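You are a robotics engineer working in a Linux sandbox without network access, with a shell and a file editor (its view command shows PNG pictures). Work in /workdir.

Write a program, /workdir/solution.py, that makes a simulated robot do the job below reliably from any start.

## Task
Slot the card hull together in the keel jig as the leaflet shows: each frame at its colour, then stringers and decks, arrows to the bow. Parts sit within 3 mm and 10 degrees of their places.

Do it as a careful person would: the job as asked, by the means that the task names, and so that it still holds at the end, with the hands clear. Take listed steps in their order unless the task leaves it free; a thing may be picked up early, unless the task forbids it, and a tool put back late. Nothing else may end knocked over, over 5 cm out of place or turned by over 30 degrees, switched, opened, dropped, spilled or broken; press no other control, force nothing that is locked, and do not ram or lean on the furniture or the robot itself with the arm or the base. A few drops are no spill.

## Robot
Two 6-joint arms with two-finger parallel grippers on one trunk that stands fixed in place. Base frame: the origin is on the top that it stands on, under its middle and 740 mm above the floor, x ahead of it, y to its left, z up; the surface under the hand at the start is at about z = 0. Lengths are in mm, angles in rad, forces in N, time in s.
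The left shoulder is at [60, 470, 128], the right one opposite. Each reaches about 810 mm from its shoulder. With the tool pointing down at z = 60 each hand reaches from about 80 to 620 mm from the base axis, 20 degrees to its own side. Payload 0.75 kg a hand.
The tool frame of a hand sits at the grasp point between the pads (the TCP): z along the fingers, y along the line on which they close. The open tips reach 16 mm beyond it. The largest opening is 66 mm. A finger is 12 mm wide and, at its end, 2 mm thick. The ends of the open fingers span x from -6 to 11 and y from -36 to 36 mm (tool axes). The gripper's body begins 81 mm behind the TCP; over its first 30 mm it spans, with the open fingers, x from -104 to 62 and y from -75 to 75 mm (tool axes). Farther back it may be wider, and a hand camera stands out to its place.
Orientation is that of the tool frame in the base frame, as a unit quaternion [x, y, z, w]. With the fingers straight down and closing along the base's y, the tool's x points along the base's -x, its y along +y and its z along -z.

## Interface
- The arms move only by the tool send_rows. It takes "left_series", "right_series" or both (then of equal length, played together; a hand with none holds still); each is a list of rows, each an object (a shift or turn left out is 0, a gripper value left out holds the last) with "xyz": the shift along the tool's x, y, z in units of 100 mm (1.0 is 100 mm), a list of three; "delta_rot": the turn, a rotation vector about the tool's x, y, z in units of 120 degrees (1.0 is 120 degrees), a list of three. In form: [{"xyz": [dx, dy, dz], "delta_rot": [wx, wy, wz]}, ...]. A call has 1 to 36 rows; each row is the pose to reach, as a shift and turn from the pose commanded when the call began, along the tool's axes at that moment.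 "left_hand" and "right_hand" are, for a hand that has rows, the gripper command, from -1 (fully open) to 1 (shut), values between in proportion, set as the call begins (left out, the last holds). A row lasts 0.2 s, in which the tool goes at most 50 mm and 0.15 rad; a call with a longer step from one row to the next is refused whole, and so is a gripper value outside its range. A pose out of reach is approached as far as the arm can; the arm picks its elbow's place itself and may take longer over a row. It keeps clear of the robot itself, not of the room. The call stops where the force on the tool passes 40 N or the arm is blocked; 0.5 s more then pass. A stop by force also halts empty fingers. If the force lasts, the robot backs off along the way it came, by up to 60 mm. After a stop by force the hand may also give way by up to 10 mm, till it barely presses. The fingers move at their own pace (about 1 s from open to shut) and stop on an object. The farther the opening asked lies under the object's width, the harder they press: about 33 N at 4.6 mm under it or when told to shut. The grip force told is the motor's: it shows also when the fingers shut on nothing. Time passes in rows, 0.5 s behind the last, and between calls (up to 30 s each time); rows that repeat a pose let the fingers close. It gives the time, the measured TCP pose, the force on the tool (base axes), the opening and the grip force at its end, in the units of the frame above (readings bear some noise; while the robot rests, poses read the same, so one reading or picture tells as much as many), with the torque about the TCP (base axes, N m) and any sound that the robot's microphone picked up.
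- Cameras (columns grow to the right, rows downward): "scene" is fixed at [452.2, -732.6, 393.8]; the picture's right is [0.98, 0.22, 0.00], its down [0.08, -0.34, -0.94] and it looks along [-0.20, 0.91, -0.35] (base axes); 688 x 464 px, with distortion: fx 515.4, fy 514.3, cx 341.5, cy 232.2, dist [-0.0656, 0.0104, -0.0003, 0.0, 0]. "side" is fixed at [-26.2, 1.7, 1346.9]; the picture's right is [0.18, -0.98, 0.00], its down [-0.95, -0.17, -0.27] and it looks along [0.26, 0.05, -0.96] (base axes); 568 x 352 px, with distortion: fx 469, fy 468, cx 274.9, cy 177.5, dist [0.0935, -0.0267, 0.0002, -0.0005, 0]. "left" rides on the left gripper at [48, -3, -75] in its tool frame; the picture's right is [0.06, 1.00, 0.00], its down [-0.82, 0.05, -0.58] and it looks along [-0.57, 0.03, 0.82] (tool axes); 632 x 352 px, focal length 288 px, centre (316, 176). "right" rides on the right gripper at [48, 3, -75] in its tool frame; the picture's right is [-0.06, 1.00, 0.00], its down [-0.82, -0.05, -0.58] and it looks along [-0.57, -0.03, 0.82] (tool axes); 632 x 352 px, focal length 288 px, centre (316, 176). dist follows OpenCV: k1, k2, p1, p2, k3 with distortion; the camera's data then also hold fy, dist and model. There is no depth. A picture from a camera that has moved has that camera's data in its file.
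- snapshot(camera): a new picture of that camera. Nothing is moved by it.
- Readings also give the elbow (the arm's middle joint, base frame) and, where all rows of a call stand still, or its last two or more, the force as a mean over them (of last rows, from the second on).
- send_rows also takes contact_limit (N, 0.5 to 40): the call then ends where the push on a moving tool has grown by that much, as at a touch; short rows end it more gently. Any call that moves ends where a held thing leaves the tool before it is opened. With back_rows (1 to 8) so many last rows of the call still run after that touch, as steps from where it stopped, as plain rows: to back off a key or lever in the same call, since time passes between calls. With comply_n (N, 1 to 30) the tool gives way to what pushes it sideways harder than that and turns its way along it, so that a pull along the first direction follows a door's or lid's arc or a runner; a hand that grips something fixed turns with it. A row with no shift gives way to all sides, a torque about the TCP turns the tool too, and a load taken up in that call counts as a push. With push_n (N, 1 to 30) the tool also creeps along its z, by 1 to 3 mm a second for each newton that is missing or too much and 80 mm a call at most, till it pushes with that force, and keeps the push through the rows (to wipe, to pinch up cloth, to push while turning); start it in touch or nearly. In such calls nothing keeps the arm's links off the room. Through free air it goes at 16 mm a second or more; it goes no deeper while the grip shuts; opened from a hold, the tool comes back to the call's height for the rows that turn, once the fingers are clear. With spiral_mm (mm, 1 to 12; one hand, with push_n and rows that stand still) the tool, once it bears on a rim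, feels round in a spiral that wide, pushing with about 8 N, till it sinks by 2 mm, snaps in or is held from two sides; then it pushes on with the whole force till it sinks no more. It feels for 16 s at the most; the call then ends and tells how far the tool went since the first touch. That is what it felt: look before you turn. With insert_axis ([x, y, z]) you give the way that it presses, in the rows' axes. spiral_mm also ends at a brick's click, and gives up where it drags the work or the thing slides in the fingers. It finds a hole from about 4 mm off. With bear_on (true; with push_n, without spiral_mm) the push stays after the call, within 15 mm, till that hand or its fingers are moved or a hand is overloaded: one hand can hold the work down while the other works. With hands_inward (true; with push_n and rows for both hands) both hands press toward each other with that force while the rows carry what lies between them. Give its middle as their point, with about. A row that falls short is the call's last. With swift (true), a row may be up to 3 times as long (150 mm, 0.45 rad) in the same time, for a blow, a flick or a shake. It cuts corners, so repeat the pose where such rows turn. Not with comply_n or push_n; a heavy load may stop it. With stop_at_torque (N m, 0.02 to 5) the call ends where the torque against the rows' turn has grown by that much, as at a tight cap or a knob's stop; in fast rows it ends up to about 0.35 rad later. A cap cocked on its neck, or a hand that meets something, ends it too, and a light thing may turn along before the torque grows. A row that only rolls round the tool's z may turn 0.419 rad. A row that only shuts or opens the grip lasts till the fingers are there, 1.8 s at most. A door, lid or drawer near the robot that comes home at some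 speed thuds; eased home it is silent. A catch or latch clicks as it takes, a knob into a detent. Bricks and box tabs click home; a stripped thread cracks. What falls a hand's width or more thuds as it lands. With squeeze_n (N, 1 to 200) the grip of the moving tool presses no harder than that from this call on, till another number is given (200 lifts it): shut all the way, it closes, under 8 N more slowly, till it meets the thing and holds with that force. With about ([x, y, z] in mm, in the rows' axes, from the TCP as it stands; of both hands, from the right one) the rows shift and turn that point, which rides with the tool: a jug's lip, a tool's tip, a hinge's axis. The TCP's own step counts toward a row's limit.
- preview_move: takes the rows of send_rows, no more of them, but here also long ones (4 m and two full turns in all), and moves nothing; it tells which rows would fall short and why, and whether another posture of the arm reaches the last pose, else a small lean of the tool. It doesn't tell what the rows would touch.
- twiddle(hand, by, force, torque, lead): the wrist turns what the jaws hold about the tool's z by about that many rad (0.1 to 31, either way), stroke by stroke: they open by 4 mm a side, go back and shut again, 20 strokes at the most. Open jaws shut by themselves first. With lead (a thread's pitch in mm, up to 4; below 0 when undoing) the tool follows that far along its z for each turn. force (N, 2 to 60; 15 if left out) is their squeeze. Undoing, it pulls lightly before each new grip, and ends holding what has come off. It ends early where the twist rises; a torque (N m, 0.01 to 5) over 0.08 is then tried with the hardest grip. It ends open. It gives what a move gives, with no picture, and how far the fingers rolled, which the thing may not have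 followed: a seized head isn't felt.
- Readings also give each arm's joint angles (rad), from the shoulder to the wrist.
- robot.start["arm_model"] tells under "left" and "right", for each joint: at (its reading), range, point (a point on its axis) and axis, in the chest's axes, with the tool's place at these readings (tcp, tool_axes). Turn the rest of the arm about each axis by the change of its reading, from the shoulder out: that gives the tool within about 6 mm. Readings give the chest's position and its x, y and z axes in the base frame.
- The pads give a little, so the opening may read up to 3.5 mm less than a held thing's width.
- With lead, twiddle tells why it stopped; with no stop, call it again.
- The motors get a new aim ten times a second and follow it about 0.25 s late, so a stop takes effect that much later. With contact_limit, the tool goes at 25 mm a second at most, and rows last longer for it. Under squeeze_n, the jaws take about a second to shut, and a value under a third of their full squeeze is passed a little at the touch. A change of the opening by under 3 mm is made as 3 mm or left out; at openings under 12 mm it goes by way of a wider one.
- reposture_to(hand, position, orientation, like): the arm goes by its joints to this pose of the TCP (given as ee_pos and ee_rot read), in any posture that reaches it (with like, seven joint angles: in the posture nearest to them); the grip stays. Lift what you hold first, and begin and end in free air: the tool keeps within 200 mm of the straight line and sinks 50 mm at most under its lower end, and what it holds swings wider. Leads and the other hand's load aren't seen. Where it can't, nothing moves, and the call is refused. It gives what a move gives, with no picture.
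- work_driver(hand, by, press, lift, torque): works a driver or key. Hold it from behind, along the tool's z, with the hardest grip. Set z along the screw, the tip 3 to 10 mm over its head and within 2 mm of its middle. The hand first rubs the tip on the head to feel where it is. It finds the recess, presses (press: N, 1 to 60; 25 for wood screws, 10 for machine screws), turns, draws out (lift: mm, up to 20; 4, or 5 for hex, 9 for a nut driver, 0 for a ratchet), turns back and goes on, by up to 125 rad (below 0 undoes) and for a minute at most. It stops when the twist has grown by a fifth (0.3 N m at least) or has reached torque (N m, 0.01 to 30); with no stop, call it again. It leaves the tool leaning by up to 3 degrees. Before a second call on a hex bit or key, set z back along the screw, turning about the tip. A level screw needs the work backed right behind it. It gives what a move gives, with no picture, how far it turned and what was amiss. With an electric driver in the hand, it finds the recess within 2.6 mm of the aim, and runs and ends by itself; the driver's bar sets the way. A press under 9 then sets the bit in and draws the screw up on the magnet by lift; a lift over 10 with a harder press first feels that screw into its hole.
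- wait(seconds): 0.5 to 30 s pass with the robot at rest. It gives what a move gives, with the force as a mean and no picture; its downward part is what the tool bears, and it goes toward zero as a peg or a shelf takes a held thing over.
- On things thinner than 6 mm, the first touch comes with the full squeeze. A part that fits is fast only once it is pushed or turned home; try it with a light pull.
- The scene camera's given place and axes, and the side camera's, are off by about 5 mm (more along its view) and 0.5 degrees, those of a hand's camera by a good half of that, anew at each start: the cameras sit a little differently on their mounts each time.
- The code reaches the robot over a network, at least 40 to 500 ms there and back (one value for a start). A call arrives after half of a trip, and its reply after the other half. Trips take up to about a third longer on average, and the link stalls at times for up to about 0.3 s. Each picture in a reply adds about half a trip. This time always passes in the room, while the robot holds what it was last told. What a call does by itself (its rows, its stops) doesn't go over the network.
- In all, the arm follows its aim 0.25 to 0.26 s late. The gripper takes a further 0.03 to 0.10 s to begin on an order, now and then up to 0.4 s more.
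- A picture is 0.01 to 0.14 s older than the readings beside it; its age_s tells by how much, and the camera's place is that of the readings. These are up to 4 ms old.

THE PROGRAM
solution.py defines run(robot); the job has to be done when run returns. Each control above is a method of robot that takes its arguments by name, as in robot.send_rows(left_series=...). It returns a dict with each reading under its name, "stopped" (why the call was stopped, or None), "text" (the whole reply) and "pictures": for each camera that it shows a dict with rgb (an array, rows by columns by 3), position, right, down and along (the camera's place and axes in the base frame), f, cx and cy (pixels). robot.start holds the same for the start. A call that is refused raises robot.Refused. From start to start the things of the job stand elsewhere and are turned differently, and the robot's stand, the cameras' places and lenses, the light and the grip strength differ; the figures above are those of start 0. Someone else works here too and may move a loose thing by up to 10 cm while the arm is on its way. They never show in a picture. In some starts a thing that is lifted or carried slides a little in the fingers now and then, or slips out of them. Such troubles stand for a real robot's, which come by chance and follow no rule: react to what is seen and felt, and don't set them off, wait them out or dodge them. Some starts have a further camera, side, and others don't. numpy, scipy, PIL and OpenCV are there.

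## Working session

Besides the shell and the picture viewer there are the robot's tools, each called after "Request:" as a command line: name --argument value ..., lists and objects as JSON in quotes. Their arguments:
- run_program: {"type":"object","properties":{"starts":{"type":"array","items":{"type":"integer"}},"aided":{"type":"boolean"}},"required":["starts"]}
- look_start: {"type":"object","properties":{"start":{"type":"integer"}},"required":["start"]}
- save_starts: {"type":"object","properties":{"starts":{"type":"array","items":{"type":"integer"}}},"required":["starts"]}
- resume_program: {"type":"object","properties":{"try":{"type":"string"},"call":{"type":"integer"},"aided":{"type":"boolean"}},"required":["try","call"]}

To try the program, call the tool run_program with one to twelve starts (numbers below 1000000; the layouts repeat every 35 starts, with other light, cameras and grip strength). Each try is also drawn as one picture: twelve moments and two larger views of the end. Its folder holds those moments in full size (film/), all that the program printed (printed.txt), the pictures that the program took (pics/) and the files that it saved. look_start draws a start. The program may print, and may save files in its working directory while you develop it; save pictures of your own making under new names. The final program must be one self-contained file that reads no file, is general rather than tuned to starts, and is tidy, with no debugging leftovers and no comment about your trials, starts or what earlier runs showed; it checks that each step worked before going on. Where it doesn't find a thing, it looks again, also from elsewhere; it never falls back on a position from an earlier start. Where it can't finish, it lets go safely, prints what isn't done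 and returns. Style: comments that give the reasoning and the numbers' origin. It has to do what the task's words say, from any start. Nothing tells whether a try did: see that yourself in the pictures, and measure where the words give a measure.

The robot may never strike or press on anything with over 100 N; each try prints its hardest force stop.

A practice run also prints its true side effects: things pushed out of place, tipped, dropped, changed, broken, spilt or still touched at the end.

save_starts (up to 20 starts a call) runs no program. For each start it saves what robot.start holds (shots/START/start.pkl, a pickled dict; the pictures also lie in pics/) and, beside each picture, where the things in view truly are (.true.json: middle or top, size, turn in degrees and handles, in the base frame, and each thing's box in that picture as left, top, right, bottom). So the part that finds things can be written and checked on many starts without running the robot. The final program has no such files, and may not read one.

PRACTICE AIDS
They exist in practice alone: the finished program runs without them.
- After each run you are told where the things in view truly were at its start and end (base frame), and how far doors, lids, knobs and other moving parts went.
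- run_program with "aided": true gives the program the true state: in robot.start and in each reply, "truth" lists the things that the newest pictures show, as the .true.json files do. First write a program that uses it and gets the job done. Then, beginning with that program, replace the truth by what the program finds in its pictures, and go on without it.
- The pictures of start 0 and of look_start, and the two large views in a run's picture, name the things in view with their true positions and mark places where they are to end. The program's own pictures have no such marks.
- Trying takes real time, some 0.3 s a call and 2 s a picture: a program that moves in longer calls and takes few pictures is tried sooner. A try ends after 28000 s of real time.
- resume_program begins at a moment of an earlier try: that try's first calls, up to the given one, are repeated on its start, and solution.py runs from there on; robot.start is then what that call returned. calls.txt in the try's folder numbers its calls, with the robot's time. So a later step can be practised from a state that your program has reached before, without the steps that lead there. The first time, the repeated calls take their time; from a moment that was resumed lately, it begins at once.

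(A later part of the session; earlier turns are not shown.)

```bash
cd /workdir; ls; ls src dev runs; wc -l src/*.py; cat build.sh mkdev.sh; cat src/a_head.py src/b_models.py
```

```text
build.sh
dev
g
mkdev.sh
mont.py
pics
runs
shots
solution.py
src
start0
v
dev:
__pycache__
armerr.py
ba0.py
ba1.py
dbg.py
fing.py
fing2.py
fing3.py
fitplay.py
hull.py
jl.py
kin.py
par.py
rect.py
rect2.py
res.py
t1.py
t2.py
t3.py
t4.py
t5.py
t6.py
vis.py
wrap.py

runs:
003_start0
004_start13
005_start0
005_start13
005_start5
006_start0
006_start13
006_start5

src:
a_head.py
b_models.py
c_view.py
d_world.py
e_hand.py
f_room.py
g_rig.py
h_find.py
i_parts.py
j_job.py
   99 src/a_head.py
  194 src/b_models.py
  163 src/c_view.py
  250 src/d_world.py
  167 src/e_hand.py
  105 src/f_room.py
  102 src/g_rig.py
   89 src/h_find.py
   46 src/i_parts.py
  145 src/j_job.py
 1360 total
#!/bin/sh
cat /workdir/src/[a-z]_*.py > /workdir/dev/hull.py
#!/bin/sh
# solution.py = the program + a logging wrapper (development only)
/workdir/build.sh
{ cat /workdir/dev/hull.py; cat <<'X'


import sys, types; sys.path.insert(0, '/workdir/dev'); import wrap; cv2.setNumThreads(1)
_H = types.SimpleNamespace(**globals())
def run(robot): wrap.main(_H, robot)
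X
} > /workdir/solution.py
"""Slots the card hull together in the keel jig.

The slots are 0.6 mm wider than the card, while the hands lie millimetres and degrees from where
they are read. So nothing is done by readings alone. Models of the bench and the parts are laid over
the hand cameras' pictures, edge on edge, and one Kalman filter keeps what that tells about the arms
and the parts. While one hand sets a part in, the other watches from the side.

Lengths are in mm and angles in rad unless degrees are named. Poses are 4 x 4 matrices. The bench
frame has its origin on the table under the middle of the frame rack, y to the bow and z up.
"""
import itertools

import cv2
import numpy as np
from numpy.linalg import inv, norm, solve
from scipy.optimize import linear_sum_assignment
from scipy.spatial import ConvexHull


# ---------------------------------------------------------------- poses

UP = np.array([0.0, 0.0, 1.0])
DOWN = np.diag([-1.0, 1.0, -1.0])  # the tool with its fingers straight down


def skew(v):
    return np.array([[0, -v[2], v[1]], [v[2], 0, -v[0]], [-v[1], v[0], 0]], float)


def rotation(vector):
    return cv2.Rodrigues(np.asarray(vector, float))[0]


def rotation_vector(matrix):
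    q = quaternion(matrix)
    return q[:3] * 2 * np.arctan2(norm(q[:3]), q[3]) / max(norm(q[:3]), 1e-12)


def quaternion(m):
    """[x, y, z, w] with w >= 0, taken from the best conditioned row of the outer product."""
    trace = m[0, 0] + m[1, 1] + m[2, 2]
    outer = np.empty((4, 4))
    outer[:3, :3] = m + m.T + (1 - trace) * np.eye(3)
    outer[3] = outer[:, 3] = m[2, 1] - m[1, 2], m[0, 2] - m[2, 0], m[1, 0] - m[0, 1], 1 + trace
    q = outer[outer.diagonal().argmax()]
    return q / norm(q) * (1 if q[3] >= 0 else -1)


def from_quaternion(q):
    q = np.asarray(q, float) / norm(q)
    s = skew(q[:3])
    return np.eye(3) + 2 * q[3] * s + 2 * s @ s


def pose(turn=np.eye(3), at=(0, 0, 0)):
    m = np.eye(4)
    m[:3, :3], m[:3, 3] = turn, at
    return m


def shift(x=0.0, y=0.0, z=0.0):
    return pose(at=(x, y, z))


def turn(x=0.0, y=0.0, z=0.0):
    """The pose that turns by a rotation vector given in degrees."""
    return pose(rotation(np.radians([x, y, z])))


def nudge(twist):
    """The pose that shifts by twist[:3] and turns by twist[3:]."""
    return pose(rotation(twist[3:]), twist[:3])


def difference(a, b):
    """The shift and turn that lead from pose a to pose b, in the axes that both are given in."""
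    return np.r_[b[:3, 3] - a[:3, 3], rotation_vector(b[:3, :3] @ a[:3, :3].T)]


def adjoint(m):
    """Carries a twist from the axes of pose m to the axes that m is given in."""
    a = np.zeros((6, 6))
    a[:3, :3] = a[3:, 3:] = m[:3, :3]
    a[:3, 3:] = skew(m[:3, 3]) @ m[:3, :3]
    return a


def carry(m, points):
    return np.asarray(points) @ m[:3, :3].T + m[:3, 3]


def heading(m):
    """The turn of a pose about the vertical, in degrees; a lean does not count."""
    return np.degrees(np.arctan2(m[1, 0] - m[0, 1], m[0, 0] + m[1, 1]))


def spread(shifts, degrees):
    """Standard deviations of a pose: along x, y, z and about x, y, z."""
    return np.r_[np.broadcast_to(shifts, 3), np.radians(np.broadcast_to(degrees, 3))]


# ---------------------------------------------------------------- models

# Colours as the cameras give them on faces that look up; upright faces are about half as bright.
# 'none' stands for whatever hides things and has no colour to rely on.
PAINT = dict(none=(128, 128, 128), table=(235, 205, 150), mat=(65, 113, 80), wood=(190, 152, 90),
             block=(200, 165, 100), card=(175, 150, 92), flute=(148, 137, 100), grey=(180, 188, 154),
             steel=(220, 220, 190), red=(220, 52, 38), orange=(222, 102, 26), yellow=(235, 180, 28),
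             green=(26, 120, 75), teal=(50, 170, 150), blue=(57, 117, 205), purple=(110, 65, 125),
             pink=(238, 130, 130), black=(46, 45, 37), white=(225, 235, 208), lawn=(44, 170, 112),
             slate=(155, 163, 146), ink=(30, 30, 30))

# The kit's dimensions, here and in the functions below, are measured from close pictures of it,
# to about 0.2 mm. All card is 4 thick and all slots are 4.6 wide, most with a mouth 2.5 wider a side.
# Frames in the leaflet's order, bow to stern: half-widths at the top, 20 up, and at the foot.
FRAMES = dict(red=(21, 17.2, 10), orange=(32, 26, 17), yellow=(39, 32.5, 20), green=(44, 37.4, 23),
              teal=(46, 40, 25), blue=(46, 40.6, 26.7), purple=(45, 39.9, 27), pink=(42, 37.2, 25),
              black=(38, 33.3, 22))
UNSLOTTED = ('red', 'orange', 'black')  # the stringers end between orange and black
STATIONS = {colour: 145 - 42 * i for i, colour in enumerate(FRAMES)}  # slots along the keel
TABS = (166, 124, 82, -2, -44, -86, -128, -170)
# Decks in the leaflet's order: colour, half-widths along it, its two slots, its place along the keel.
DECKS = dict(bow=('red', [(31.5, -52), (2, 52)], (10, -32), 156),
             fore=('white', [(46, -62), (44.3, -21), (39.2, 21), (32.3, 62)], (42, -42), 40),
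             middle=('lawn', [(45, -41), (46, 0), (46, 41)], (21, -21), -65),
             stern=('slate', [(36.1, -51), (38, -32), (42, 10), (45, 51)], (31, -11), -159))
JIG_X = -118
KEEL_SEAT = shift(JIG_X, 5, 14)
KEEL_REST = shift(138, 5, 6)
STRINGER_RESTS = (shift(74, 0, 6), shift(106, 0, 6))
RACK_SLOTS = [shift(0, y, 6) for y in range(-160, 161, 40)]


class Shape:
    """Flat faces with a paint each, and the edges at which they meet."""

    def __init__(self):
        self.faces, self.paints, self.normals, self.lifts, self.edges = [], [], [], [], []

    def face(self, points, paint, normal, lift=0.0):
        self.faces.append(np.asarray(points, float))
        self.paints.append(paint)
        self.normals.append(normal)
        self.lifts.append(lift)  # a print is drawn this far over what it is printed on
        return len(self.faces) - 1

    def prism(self, outline, axis, low, high, paint, rim=None):
        outline = np.array(outline, float)
        ahead = np.roll(outline, -1, 0)
        sense = np.sign(np.sum(outline[:, 0] * ahead[:, 1] - outline[:, 1] * ahead[:, 0]))
        a, b = np.insert(outline, axis, low, 1), np.insert(outline, axis, high, 1)
        foot, top = self.face(a, paint, -np.eye(3)[axis]), self.face(b, paint, np.eye(3)[axis])
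        for i, d in enumerate(ahead - outline):
            j = (i + 1) % len(outline)
            normal = np.insert(sense * np.array([d[1], -d[0]]) / norm(d), axis, 0)
            side = self.face([a[i], a[j], b[j], b[i]], rim or paint, normal)
            self.edges += [(a[i], a[j], foot, side), (b[i], b[j], top, side), (a[j], b[j], side, top + 1 + j)]
        return self

    def box(self, x, y, z, paint):
        return self.prism(rectangle(x, y), 2, *z, paint)

    def mark(self, outline, axis, at, paint, facing=1, lift=0.3):
        points = np.insert(np.array(outline, float), axis, at, 1)
        face = self.face(points, paint, facing * np.eye(3)[axis], lift)
        self.edges += [(points[i - 1], points[i], face, face) for i in range(len(points))]
        return self

    def screen(self, points):
        """A convex body that only hides what lies behind it."""
        points = np.array(points, float)
        hull = ConvexHull(points)
        for corners, plane in zip(hull.simplices, hull.equations):
            self.face(points[corners], 'none', plane[:3])
        return self

    def done(self):
        self.corners = np.vstack(self.faces)
        self.cuts = np.cumsum([0] + [len(face) for face in self.faces])
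        self.normals, self.lifts = np.array(self.normals, float), np.array(self.lifts)
        self.colours = np.array([PAINT[paint] for paint in self.paints], float)
        self.starts, self.ends = (np.array([e[k] for e in self.edges]).reshape(-1, 3) for k in (0, 1))
        self.between = np.array([e[2:] for e in self.edges], int).reshape(-1, 2)
        return self


def rectangle(x, y):
    return [(x[0], y[0]), (x[1], y[0]), (x[1], y[1]), (x[0], y[1])]


def mirrored(half):
    return half + [(-across, along) for across, along in half[::-1]]


def notch(middle, top, depth):
    """A slot with its mouth, as part of an outline that runs towards lower numbers."""
    return [(middle + x, top - z) for x, z in mirrored([(4.8, 0), (2.3, 4), (2.3, depth)])]


def bench_shape():
    shape = Shape()

    def cheeks(axis, middle, span, foot, top):
        for side in (-1, 1):
            outline = [(2.3, foot), (11.5, foot), (11.5, top), (5.3, top), (2.3, top - 3.5)]
            shape.prism([(middle + side * x, z) for x, z in outline], axis, *span, 'block')

    def screw(x, y, z):
        corners = np.arange(6) * np.pi / 3
        shape.mark(np.c_[x + 3.8 * np.cos(corners), y + 3.8 * np.sin(corners)], 2, z + 0.5, 'steel')

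    shape.face(np.insert(rectangle((-900, 900), (-900, 900)), 2, 0, 1), 'table', UP, -0.3)
    shape.mark(rectangle((-180, 170), (-360, 360)), 2, 0, 'mat', lift=0)
    shape.screen([(x, y, z) for x, z in ((160, 0), (310, 260), (310, 0)) for y in (-200, 200)])  # leaflet
    # The jig: a board with three pairs of cheeks, a stop at each end and the arrow to the bow.
    shape.box((JIG_X - 32, JIG_X + 32), (-218, 202), (0, 14), 'wood')
    for y in (-165, 3, 129):
        cheeks(1, JIG_X, (y - 10, y + 10), 14, 31)
    for stop in ([(-215.7, 14), (-205.6, 14), (-205.6, 28), (-209.6, 32), (-215.7, 32)],
                 [(179.7, 14), (191.7, 14), (191.7, 24), (186.6, 24)]):
        shape.prism(stop, 0, JIG_X - 12, JIG_X + 12, 'block')
    shape.mark([(JIG_X - 28, 176), (JIG_X - 14, 176), (JIG_X - 21, 191)], 2, 14, 'red', lift=0.1)
    # The rack of the frames, and the two rests of the stringers and the keel.
    shape.box((-35, 35), (-186, 186), (0, 6), 'wood')
    for slot in RACK_SLOTS:
        cheeks(0, slot[1, 3], (-25, 25), 6, 22)
    for side in (-1, 1):
        for x, y, z in ((JIG_X + 22 * side, -206, 14), (JIG_X + 22 * side, 190, 14),
                        (29 * side, -180, 6), (29 * side, 180, 6)):
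            screw(x, y, z)
        span = (95 * side - 11, 95 * side + 11)
        shape.box((60, 152), span, (0, 6), 'wood')
        for x, top in ((74, 13), (106, 13), (138, 24)):
            cheeks(1, x, span, 6, top)
    return shape.done()


# Each part has its origin in the middle of its lower edge or face, and the bench's axes when seated.

def keel_shape():
    shape, outline = Shape(), [(-210, 0), (174, 0), (210, 52)]
    for colour, y in STATIONS.items():
        if y + 21 in TABS:
            outline += [(y + 21 + d, z) for d, z in mirrored([(6, 52), (6, 55.5), (3.5, 60)])]
        outline += notch(y, 52, 26)
        for side in (-1, 1):
            shape.mark(rectangle((y - 8, y + 8), (8.5, 24.5)), 0, 2 * side, colour, side)
    return shape.prism(outline + [(-210, 52)], 0, -2, 2, 'card', 'flute').done()


def frame_shape(colour):
    top, waist, foot = FRAMES[colour]
    half = [(2.3, 24), (2.3, 4), (4.8, 0), (foot, 0), (waist, 20), (top, 50)]
    if colour not in UNSLOTTED:
        half += notch(22, 50, 16)
    return Shape().prism(mirrored(half), 1, -2, 2, colour).done()


def stringer_shape():
    return Shape().prism(mirrored([(139.5, 0), (142.5, 3), (142.5, 16)]), 0, -2, 2, 'grey', 'flute').done()


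def deck_shape(name):
    paint, side, slots, _ = DECKS[name]
    shape = Shape().prism(mirrored(side), 2, 0, 4, paint, 'card' if paint == 'white' else None)
    for y in slots:
        shape.mark(rectangle((-2.3, 2.3), (y - 6.3, y + 6.3)), 2, 4, 'none')
    if name != 'bow':  # the bow deck's own point is its arrow
        shape.mark([(-3.7, slots[0] + 8.3), (3.7, slots[0] + 8.3), (0, slots[0] + 16)], 2, 4, 'ink')
    knob = np.mean(slots)
    return shape.box((-12, 12), (knob - 9, knob + 9), (4, 19), 'block').done()


# The middle of the fingertips in the tool frame, and three straight edges of a finger that its own
# camera sees in outline (y counts from the pad). Both are measured from the hand cameras' pictures.
TIP = np.array([3.3, 0.0, 15.8])
FINGER_EDGES = (((17.4, 21.5, -29), (9.2, 4.5, 11)), ((6, 0, 15.84), (0, 0, 15.84)),
                ((-2.2, 0.2, 14), (-19, 4.9, -33)))


def finger_shape(side):
    """A finger, grown by 1 mm so that no edge is sought right at its rim."""
    wedge = [(x, y, 17) for x in (-2.5, 9.2) for y in (-0.8, 3.2)]
    knee = [(21.2, 5, -43), (21.2, 28.5, -43), (-24.5, 5, -44), (-24.5, 28.5, -44)]
    root = [(x, y, z) for x, z in ((24, -43), (32, -52), (32, -66), (-32, -66), (-25, -44)) for y in (5, 42)]
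    flip = (1, side, 1)
    return Shape().screen(np.multiply(wedge + knee, flip)).screen(np.multiply(root, flip)).done()


def gripper_shape():
    """The gripper's body and wrist, as the other cameras see them."""
    return Shape().screen(list(itertools.product((-104, 62), (-75, 75), (-81, -130)))).screen(
        list(itertools.product((-40, 40), (-40, 40), (-130, -240)))).done()
```

```bash
cd /workdir; cat src/c_view.py src/d_world.py
```

```text
# ---------------------------------------------------------------- pictures

NEAR = 8.0  # nothing nearer to a camera is drawn
# From the logarithms of red, green and blue to brightness and two hues. A shadow changes only the first.
HUES = np.array([[1, 1, 1], [1, -1, 0], [1, 1, -2]]) / np.sqrt([[3], [2], [6]])


def hues_of(rgb):
    return (np.log(np.add(rgb, 10.0)) @ HUES.T).astype(np.float32)


def cut_near(corners):
    kept = []
    for a, b in zip(corners, np.roll(corners, -1, 0)):
        if a[2] >= NEAR:
            kept.append(a)
        if (a[2] >= NEAR) != (b[2] >= NEAR):
            kept.append(a + (b - a) * (NEAR - a[2]) / (b[2] - a[2]))
    return np.array(kept)


def sample(image, pixels):
    return cv2.remap(image, pixels.astype(np.float32), None, cv2.INTER_LINEAR, borderMode=cv2.BORDER_REPLICATE)


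class Picture:
    """A picture freed from its lens's distortion."""

    def __init__(self, data):
        self.focal, self.centre = data['f'], np.array([data['cx'], data['cy']]) - 0.5
        self.read = pose(from_quaternion(quaternion(np.array([data['right'], data['down'], data['along']]).T)),
                         data['position'])
        self.rgb = np.ascontiguousarray(data['rgb'])
        if data.get('dist') is not None:
            lens, ideal = (np.array([[self.focal, 0, self.centre[0]], [0, fy, self.centre[1]], [0, 0, 1]])
                           for fy in (data.get('fy', self.focal), self.focal))
            self.rgb = cv2.undistort(self.rgb, lens, np.array(data['dist'], float), None, ideal)
        self.size = np.array(self.rgb.shape[1::-1])
        self.smooth = cv2.GaussianBlur(self.rgb.astype(np.float32), (0, 0), 0.6)
        self.hues = hues_of(self.smooth)

    def pixels(self, points):
        return self.focal * points[..., :2] / np.maximum(points[..., 2:], NEAR) + self.centre

    def slopes(self, points, normals):
        """How far the pictures of points move along the normals under a twist in the camera's axes."""
        j = self.focal / points[:, 2:] * np.c_[normals, -np.sum(normals * points[:, :2], 1) / points[:, 2]]
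        return np.c_[j, np.cross(points, j)]

    def steps(self, pixels, normals, expected, reach):
        """The four likeliest steps of colour within reach along each normal: offsets and weights.

        expected holds the step that the model predicts, or zeros where it can't tell.
        """
        t = np.arange(-reach - 1, reach + 1.01, 0.5)
        line = pixels[:, None] + t[:, None] * normals[:, None]
        beside = (normals[:, ::-1] * (1.2, -1.2))[:, None]
        colour = sum(sample(self.smooth, line + k * beside) for k in (-1, 0, 1)) / 3
        rise = colour[:, 4:] - colour[:, :-4]
        # Hue counts for more than brightness, which shadows change too.
        relative = rise / (cv2.blur(colour, (9, 1))[:, 2:-2] + 10) @ HUES.T * (0.5, 1.5, 1.5)
        expected = expected * (0.3, 1.5, 1.5)
        size, wanted = norm(relative, axis=2), norm(expected, axis=1, keepdims=True)
        likeness = np.einsum('nsk,nk->ns', relative, expected) / np.maximum(size * wanted, 1e-9)
        weight = np.where(wanted > 0.2, np.clip(1.2 * likeness + 0.3, 0, 1), 0.5) * size**2 / (size**2 + 0.12**2)
        height = norm(rise @ HUES.T * (0.7, 1.3, 1.3), axis=2)
        a, b, c = height[:, :-2], height[:, 1:-1], height[:, 2:]
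        weight = np.where((b >= a) & (b > c), weight[:, 1:-1], 0)
        offset = t[3:-3] + np.clip(0.25 * (a - c) / np.minimum(a - 2 * b + c, -1e-9), -0.5, 0.5)
        best = np.argsort(-weight, 1)[:, :4]
        return np.take_along_axis(offset, best, 1), np.take_along_axis(weight, best, 1)


def match(offsets, weights, width):
    """Shares each model edge out among the steps near it. Gives where it is drawn to, and how firmly."""
    share = weights * np.exp(-0.5 * (offsets / width) ** 2)
    total = share.sum(1)
    return (share * offsets).sum(1) / np.maximum(total, 1e-9), total / (total + 0.15)


class Drawing:
    """What a camera would see of some shapes: the face and its nearness (1 / depth) at each pixel."""

    def __init__(self, picture, camera, items):
        self.picture = picture
        self.items = [(shape, inv(camera) @ place) for shape, place in items]
        self.firsts = np.cumsum([0] + [len(shape.faces) for shape, _ in items])
        self.face = np.full(picture.size[::-1], -1, np.int32)
        self.near = np.zeros(picture.size[::-1], np.float32)
        for first, (shape, place) in zip(self.firsts, self.items):
            self.draw(first, shape, place)
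        # The last entry of each table stands for the pixels that show nothing.
        lit = [shape.colours * (0.6 + 0.4 * np.clip(shape.normals @ place[2, :3], -0.3, 1))[:, None] for shape, place in items]
        self.hues = hues_of(np.vstack(lit + [(0, 0, 0)]))
        self.paints = np.array([paint for shape, _ in items for paint in shape.paints] + ['none'])
        self.owner = np.r_[np.repeat(np.arange(len(items)), np.diff(self.firsts)), -1]

    def draw(self, first, shape, place):
        picture, heads = self.picture, shape.cuts[:-1]
        corners, normals = carry(place, shape.corners), shape.normals @ place[:3, :3].T
        planes, pixels = np.sum(normals * corners[heads], 1), picture.pixels(corners)
        nearest, farthest = np.minimum.reduceat(corners[:, 2], heads), np.maximum.reduceat(corners[:, 2], heads)
        inside = ((np.maximum.reduceat(pixels, heads) > 0) & (np.minimum.reduceat(pixels, heads) < picture.size)).all(1)
        xs, ys = (((np.arange(n) - c) / picture.focal).astype(np.float32) for n, c in zip(picture.size, picture.centre))
        for k in np.flatnonzero((planes < -0.5) & (farthest > NEAR) & (inside | (nearest < NEAR))):
            own = slice(*shape.cuts[k:k + 2])
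            outline = pixels[own] if nearest[k] >= NEAR else picture.pixels(cut_near(corners[own]))
            x0, y0 = np.maximum(outline.min(0), 0).astype(int)
            x1, y1 = np.minimum(outline.max(0) + 2, picture.size).astype(int)
            if x1 <= x0 or y1 <= y0:
                continue
            mask = np.zeros((y1 - y0, x1 - x0), np.uint8)
            cv2.fillPoly(mask, [np.round((outline - (x0, y0)) * 16).astype(np.int32)], 1, shift=4)
            a, b, c = (normals[k] / (planes[k] + shape.lifts[k])).tolist()
            near = np.minimum(a * xs[x0:x1] + (b * ys[y0:y1, None] + c), 1 / max(float(nearest[k]) - 2, NEAR))
            mask = mask.view(bool) & (near > self.near[y0:y1, x0:x1])
            np.copyto(self.near[y0:y1, x0:x1], near, where=mask)
            self.face[y0:y1, x0:x1][mask] = first + k

    def surface(self, pitch):
        """Pixels on a grid that show a known paint: their faces, and their points in the camera's axes."""
        rows, columns = np.nonzero((self.paints != 'none')[self.face[::pitch, ::pitch]])
        rows, columns = rows * pitch, columns * pitch
        rays = np.c_[(np.c_[columns, rows] - self.picture.centre) / self.picture.focal, np.ones(len(rows))]
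        return self.face[rows, columns], rays / self.near[rows, columns, None]

    def edges(self, index, pitch=5.0):
        """Points on the visible edges of one item: in its own axes, as pixels, with the edges' normals
        in the picture, the steps of colour to expect there and the number of points on the same edge."""
        (shape, place), picture = self.items[index], self.picture
        a, b = carry(place, shape.starts), carry(place, shape.ends)
        normals = shape.normals[shape.between]
        facing = np.sum(normals @ place[:3, :3].T * a[:, None], 2) < 0
        marked = (np.sum(normals[:, 0] * normals[:, 1], 1) < 0.8) | (shape.between[:, 0] == shape.between[:, 1])
        shown = np.flatnonzero(((facing[:, 0] != facing[:, 1]) | (facing[:, 0] & marked))
                               & (np.maximum(a[:, 2], b[:, 2]) > NEAR))
        a, b = a[shown], b[shown]
        depth = b[:, 2:] - a[:, 2:]
        cut = a + (b - a) * (NEAR - a[:, 2:]) / np.where(np.abs(depth) < 1e-9, 1e-9, depth)
        a, b = np.where(a[:, 2:] < NEAR, cut, a), np.where(b[:, 2:] < NEAR, cut, b)
        start, run = picture.pixels(a), picture.pixels(b) - picture.pixels(a)
        length = norm(run, axis=1)
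        count = np.where(length < 3.5, 0, np.maximum(1, (length - 2) // pitch)).astype(int)
        i = np.repeat(np.arange(len(shown)), count)
        along = (np.arange(len(i)) - np.repeat(np.cumsum(count) - count, count) + 0.5) / count[i]
        pixels = start[i] + run[i] * along[:, None]
        inside = ((pixels > 3) & (pixels < picture.size - 4)).all(1)
        i, along, pixels = i[inside], along[inside], pixels[inside]
        across = run[i, ::-1] * (-1, 1) / length[i, None]
        along = along / b[i, 2] / (along / b[i, 2] + (1 - along) / a[i, 2])  # from the picture into space
        points = a[i] + (b - a)[i] * along[:, None]
        # An edge shows if one of its own faces lies beside it, and nothing nearer on the other side.
        sides = [tuple(np.round(pixels + k * across).astype(int).T[::-1]) for k in (-1.6, 1.6)]
        left, right = (self.face[side] for side in sides)
        own = [(shape.between[shown[i]] + self.firsts[index] == face[:, None]).any(1) for face in (left, right)]
        behind = [self.near[side] < 1 / (0.97 * points[:, 2] - 2) for side in sides]
        seen = (left != right) & (own[0] | own[1]) & (own[0] | behind[0]) & (own[1] | behind[1])
        told = (self.paints[left] != 'none') & (self.paints[right] != 'none') & (self.paints[left] != self.paints[right])
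        expected = (self.hues[right] - self.hues[left]) * told[:, None]
        fellows = np.bincount(i[seen], minlength=len(shown))[i]
        return [v[seen] for v in (carry(inv(place), points), pixels, across, expected, fellows)]


# ---------------------------------------------------------------- the filter

class Body:
    """A shape whose pose the filter keeps: on the bench or, while it has a holder, in that hand."""

    def __init__(self, world, name, shape):
        self.world, self.name, self.shape = world, name, shape
        self.index = world.reserve(np.ones(6))
        self.anchor = self.holder = None  # no anchor: its place isn't known
        self.rest = 0.0                   # the height of what it lies on before it is set in
        self.support = self.points = 0    # the share of its edge points that the last picture bore out

    def put(self, anchor, doubt, holder=None):
        self.anchor, self.holder = anchor, holder
        self.world.forget(self.index, doubt)

    def loosen(self, doubt, about=(0, 0, 0)):
        """Allows that it has shifted, or turned about one of its points, since it was last seen."""
        spreading = adjoint(shift(*about)) * doubt
        self.world.covariance[np.ix_(self.index, self.index)] += spreading @ spreading.T

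    def own(self):
        return self.anchor @ nudge(self.world.x[self.index])

    def locate(self):
        """Its pose on the bench, and the twist that each of the filter's states gives that."""
        frame, slopes = self.holder.locate() if self.holder else (np.eye(4), self.world.blank())
        place = frame @ self.own()
        slopes[:, self.index] = adjoint(place)
        return place, slopes

    @property
    def place(self):
        return self.locate()[0]


class FixedCamera:
    def __init__(self, world, picture):
        self.world, self.read = world, picture.read
        self.index = world.reserve(spread((5, 5, 10), 0.5))  # as far off as the task says

    def camera(self):
        base, slopes = self.world.base()
        place = base @ self.read @ nudge(self.world.x[self.index])
        slopes[:, self.index] = adjoint(place)
        return place, slopes


def climb(score, covariance, random, counts, keep=25):
    """The best twist under a Gaussian prior, by drawing ever closer round the best draws.

    score(twists, stage) rates many twists at once; it should judge more sharply at later stages.
    """
    values, axes = np.linalg.eigh(covariance)
    scale = axes * np.sqrt(np.maximum(values, 0))
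    best, scatter = np.zeros((1, 6)), 1.3 * np.eye(6)
    for stage, count in enumerate(counts):
        draws = best[random.integers(len(best), size=count)] + random.normal(size=(count, 6)) @ scatter
        draws[:len(best)] = best
        marks = score(draws @ scale.T, stage) - 0.003 * np.sum(draws**2, 1)
        best = draws[np.argsort(-marks)[:keep]]
        scatter = 0.5 * np.linalg.cholesky(np.cov(best.T) + 1e-5 * np.eye(6)).T
    return scale @ best[0]


class World:
    """What is known of the bench, the arms and the parts: one state x with its covariance."""

    def __init__(self):
        self.x, self.covariance = np.zeros(0), np.zeros((0, 0))
        self.random = np.random.default_rng(0)
        self.hands, self.parts = [], []
        # The search for the bench starts in the middle of what both arms reach, and is wide.
        self.stand, self.index = shift(350, 50), self.reserve(spread((60, 80, 1), (0.15, 0.15, 4)))
        self.bench = Body(self, 'bench', bench_shape())
        self.bench.put(np.eye(4), np.full(6, 1e-5))

    def reserve(self, doubt):
        first, count = len(self.x), len(doubt)
        self.x, self.covariance = np.pad(self.x, (0, count)), np.pad(self.covariance, (0, count))
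        index = np.arange(first, first + count)
        self.forget(index, doubt)
        return index

    def forget(self, index, doubt, kept=0.0):
        """Lets states fade to zero, where they have the given doubt; kept is the share that stays."""
        self.x[index] *= kept
        self.covariance[index] *= kept
        self.covariance[:, index] *= kept
        self.unsettle(index, doubt * np.sqrt(1 - kept**2))

    def unsettle(self, index, doubt):
        self.covariance[index, index] += doubt**2

    def blank(self):
        return np.zeros((6, len(self.x)))

    def base(self):
        """The robot's base in the bench frame, and its slopes."""
        slopes = self.blank()
        slopes[:, self.index] = -np.eye(6)
        return inv(self.stand @ nudge(self.x[self.index])), slopes

    def bodies(self):
        return [self.bench] + [part for part in self.parts if part.anchor is not None]

    def screens(self, viewer):
        return [item for hand in self.hands for item in hand.screens(hand is not viewer)]

    def draw(self, picture, viewer, extra=(), without=None):
        items = [(body.shape, body.place) for body in self.bodies() if body is not without]
        return Drawing(picture, viewer.camera()[0], items + list(extra) + self.screens(viewer))

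    def relative(self, body, camera):
        """A body's pose in a camera's axes, and the slopes of that."""
        (place, slopes), back = body.locate(), inv(camera[0])
        return back @ place, adjoint(back) @ (slopes - camera[1])

    def jump(self, slopes, twist, covariance):
        """Takes the least unlikely step of the state that brings about a twist."""
        gain = covariance @ slopes.T
        self.x += gain @ solve(slopes @ gain + 1e-10 * np.eye(6), twist)

    def lock(self, picture, viewer):
        """Brings the model roughly onto a picture that it is far from, by the hues of whole faces."""
        camera = viewer.camera()
        drawing = Drawing(picture, camera[0], [(body.shape, body.place) for body in self.bodies()])
        faces, points = drawing.surface(4)
        # The table's far reaches are left out: the model knows nothing of what stands there.
        near = (np.abs(carry(camera[0], points)[:, :2] + (25, 0)) < (215, 400)).all(1)
        chosen = self.random.permutation(np.flatnonzero(near))[:700]
        if len(chosen) < 100:
            return
        points, wanted = points[chosen].astype(np.float32), (drawing.hues[faces[chosen]] * (0.3, 1, 1)).astype(np.float32)
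        free = (Drawing(picture, camera[0], self.screens(viewer)).face < 0).astype(np.float32)[..., None]
        free[[0, -1]] = free[:, [0, -1]] = 0
        blurs = (7, 5, 3.5, 2.5, 2, 1.5, 1.5)
        layers = {b: cv2.GaussianBlur(np.dstack([picture.hues * np.float32((0.3, 1, 1)) * free, free]), (0, 0), b)
                  for b in set(blurs)}

        def likeness(twists, stage):
            v, w = (part[:, None].astype(np.float32) for part in (twists[:, :3], twists[:, 3:]))
            step = v + np.cross(w, points)
            seen = sample(layers[blurs[stage]], picture.pixels(points + step + np.cross(w, step) / 2))
            weight = seen[..., 3:]
            seen, total = seen[..., :3] / np.maximum(weight, 0.05), weight.sum(1, keepdims=True) + 1
            a, b = (c - np.sum(weight * c, 1, keepdims=True) / total for c in (seen, wanted))
            ab, aa, bb = (np.sum(weight * c, (1, 2)) for c in (a * b, a * a, b * b))
            return ab / np.sqrt(aa * bb + 1e-6) * np.minimum(1, total.ravel() / 250)

        slopes = self.relative(self.bench, camera)[1]
        twist = climb(likeness, slopes @ self.covariance @ slopes.T, self.random, (1500, 600, 400, 400, 300, 300, 300))
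        self.jump(slopes, twist, self.covariance)

    def measure(self, picture, viewer, bodies, covariance, widest):
        """Seeks steps of colour across the model's edges, each body's as far as it is in doubt."""
        drawing, camera, found = self.draw(picture, viewer), viewer.camera(), []
        for index, body in enumerate(self.bodies()):
            if body in bodies and len(edges := drawing.edges(index)) and len(edges[0]):
                points, pixels, normals, expected, fellows = edges
                place, slopes = self.relative(body, camera)
                rows = picture.slopes(carry(place, points), normals)
                doubt = np.sqrt(np.sum(rows @ (slopes @ covariance @ slopes.T) * rows, 1))
                reach = int(np.clip(3 * np.percentile(doubt, 80) + 3, 3, widest))
                offsets, weights = picture.steps(pixels, normals, expected, reach)
                # Points on one edge share its error in the model, so many count little more than a few.
                found.append(dict(body=body, points=points, pixels=pixels, normals=normals, offsets=offsets,
                                  weights=weights, worth=1 / (1 + fellows / 10), rows=rows, slopes=slopes, doubt=doubt))
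        return found

    def search(self, found, covariance):
        """Moves the bodies together to where most of their edges meet a step, whatever lies between."""
        rows, offsets, weights, worth, doubt = (np.concatenate([f[key] for f in found]).astype(np.float32)
                                                for key in ('rows', 'offsets', 'weights', 'worth', 'doubt'))
        if len(rows) < 8:
            return
        some = self.random.choice(len(rows), min(len(rows), 250), replace=False, p=worth / worth.sum())
        rows, offsets, weights = rows[some], offsets[some].T, weights[some].T
        widths = np.geomspace(np.clip(0.5 * np.median(doubt), 1, 3), 0.8, 5).tolist()

        def met(twists, stage):
            moved = twists.astype(np.float32) @ rows.T
            return np.max([w / (1 + ((o - moved) / widths[stage]) ** 2) for o, w in zip(offsets, weights)], 0).mean(1)

        slopes = found[0]['slopes']
        self.jump(slopes, climb(met, slopes @ covariance @ slopes.T, self.random, (1200, 500, 300, 300, 300)), covariance)

    def refine(self, picture, viewer, found, prior, widths):
        """Gauss-Newton steps on the edges and the prior. Gives the covariance that results."""
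        known = information = inv(self.covariance)
        for width in widths:
            camera, information, pull = viewer.camera(), known.copy(), known @ (prior - self.x)
            for f in found:
                place, slopes = self.relative(f['body'], camera)
                points = carry(place, f['points'])
                gone = np.sum((picture.pixels(points) - f['pixels']) * f['normals'], 1)
                miss, firm = match(f['offsets'] - gone[:, None], f['weights'], width)
                f['body'].support, f['body'].points = np.average(firm, weights=f['worth']), len(firm)
                rows = picture.slopes(points, f['normals'])
                weighted = rows.T * firm * f['worth'] / width**2
                information += slopes.T @ (weighted @ rows) @ slopes
                pull += slopes.T @ (weighted @ miss)
            self.x += solve(information, pull)
        return inv(information)

    def fit(self, picture, viewer, doubtful, far):
        """Moves the state onto a picture, and gives the covariance that goes with it."""
        prior, bodies, covariance = self.x.copy(), self.bodies(), self.covariance
        for body in bodies:
            body.support = body.points = 0
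        steady = [body for body in bodies if body not in doubtful and body.holder is None]
        if far:
            self.lock(picture, viewer)
            slopes = self.relative(self.bench, viewer.camera())[1]
            covariance = inv(inv(covariance) + slopes.T @ np.diag(spread(6, 1) ** -2) @ slopes)
        if found := self.measure(picture, viewer, steady, covariance, 14):
            self.search(found, covariance)
            if far:
                found = self.measure(picture, viewer, steady, covariance, 5)
            covariance = self.refine(picture, viewer, found, prior, (1.5, 1.5, 1, 1))
        # The doubtful bodies are sought one by one, once the rest is in place.
        for f in self.measure(picture, viewer, doubtful, covariance, 24) if doubtful else ():
            self.search([f], covariance)
        found = self.measure(picture, viewer, bodies, covariance, 4)
        return self.refine(picture, viewer, found, prior, (1.5, 1.2, 1, 0.8, 0.8, 0.8))

    def see(self, picture, viewer, doubtful=(), far=False):
        """Takes a picture in, and tells if it fitted.

        A true fit bears out 55 to 80 % of the bench's edges and a false one under half, so a poor fit is
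        tried again from farther off and the best is kept.
        """
        prior, fits = self.x.copy(), []
        for attempt in range(4):
            self.x = prior.copy()
            covariance = self.fit(picture, viewer, doubtful, far or attempt > 1)
            support = self.bench.support if self.bench.points > 60 or attempt else 1.0  # too few to judge by
            fits.append((support, self.x, covariance, [(b.support, b.points) for b in self.bodies()]))
            if support > 0.55:
                break
        support, x, covariance, tallies = max(fits, key=lambda fit: fit[0])
        for body, tally in zip(self.bodies(), tallies):
            body.support, body.points = tally
        if support < 0.35:
            self.x = prior
            return False
        self.x, self.covariance = x, (covariance + covariance.T) / 2
        return True
```

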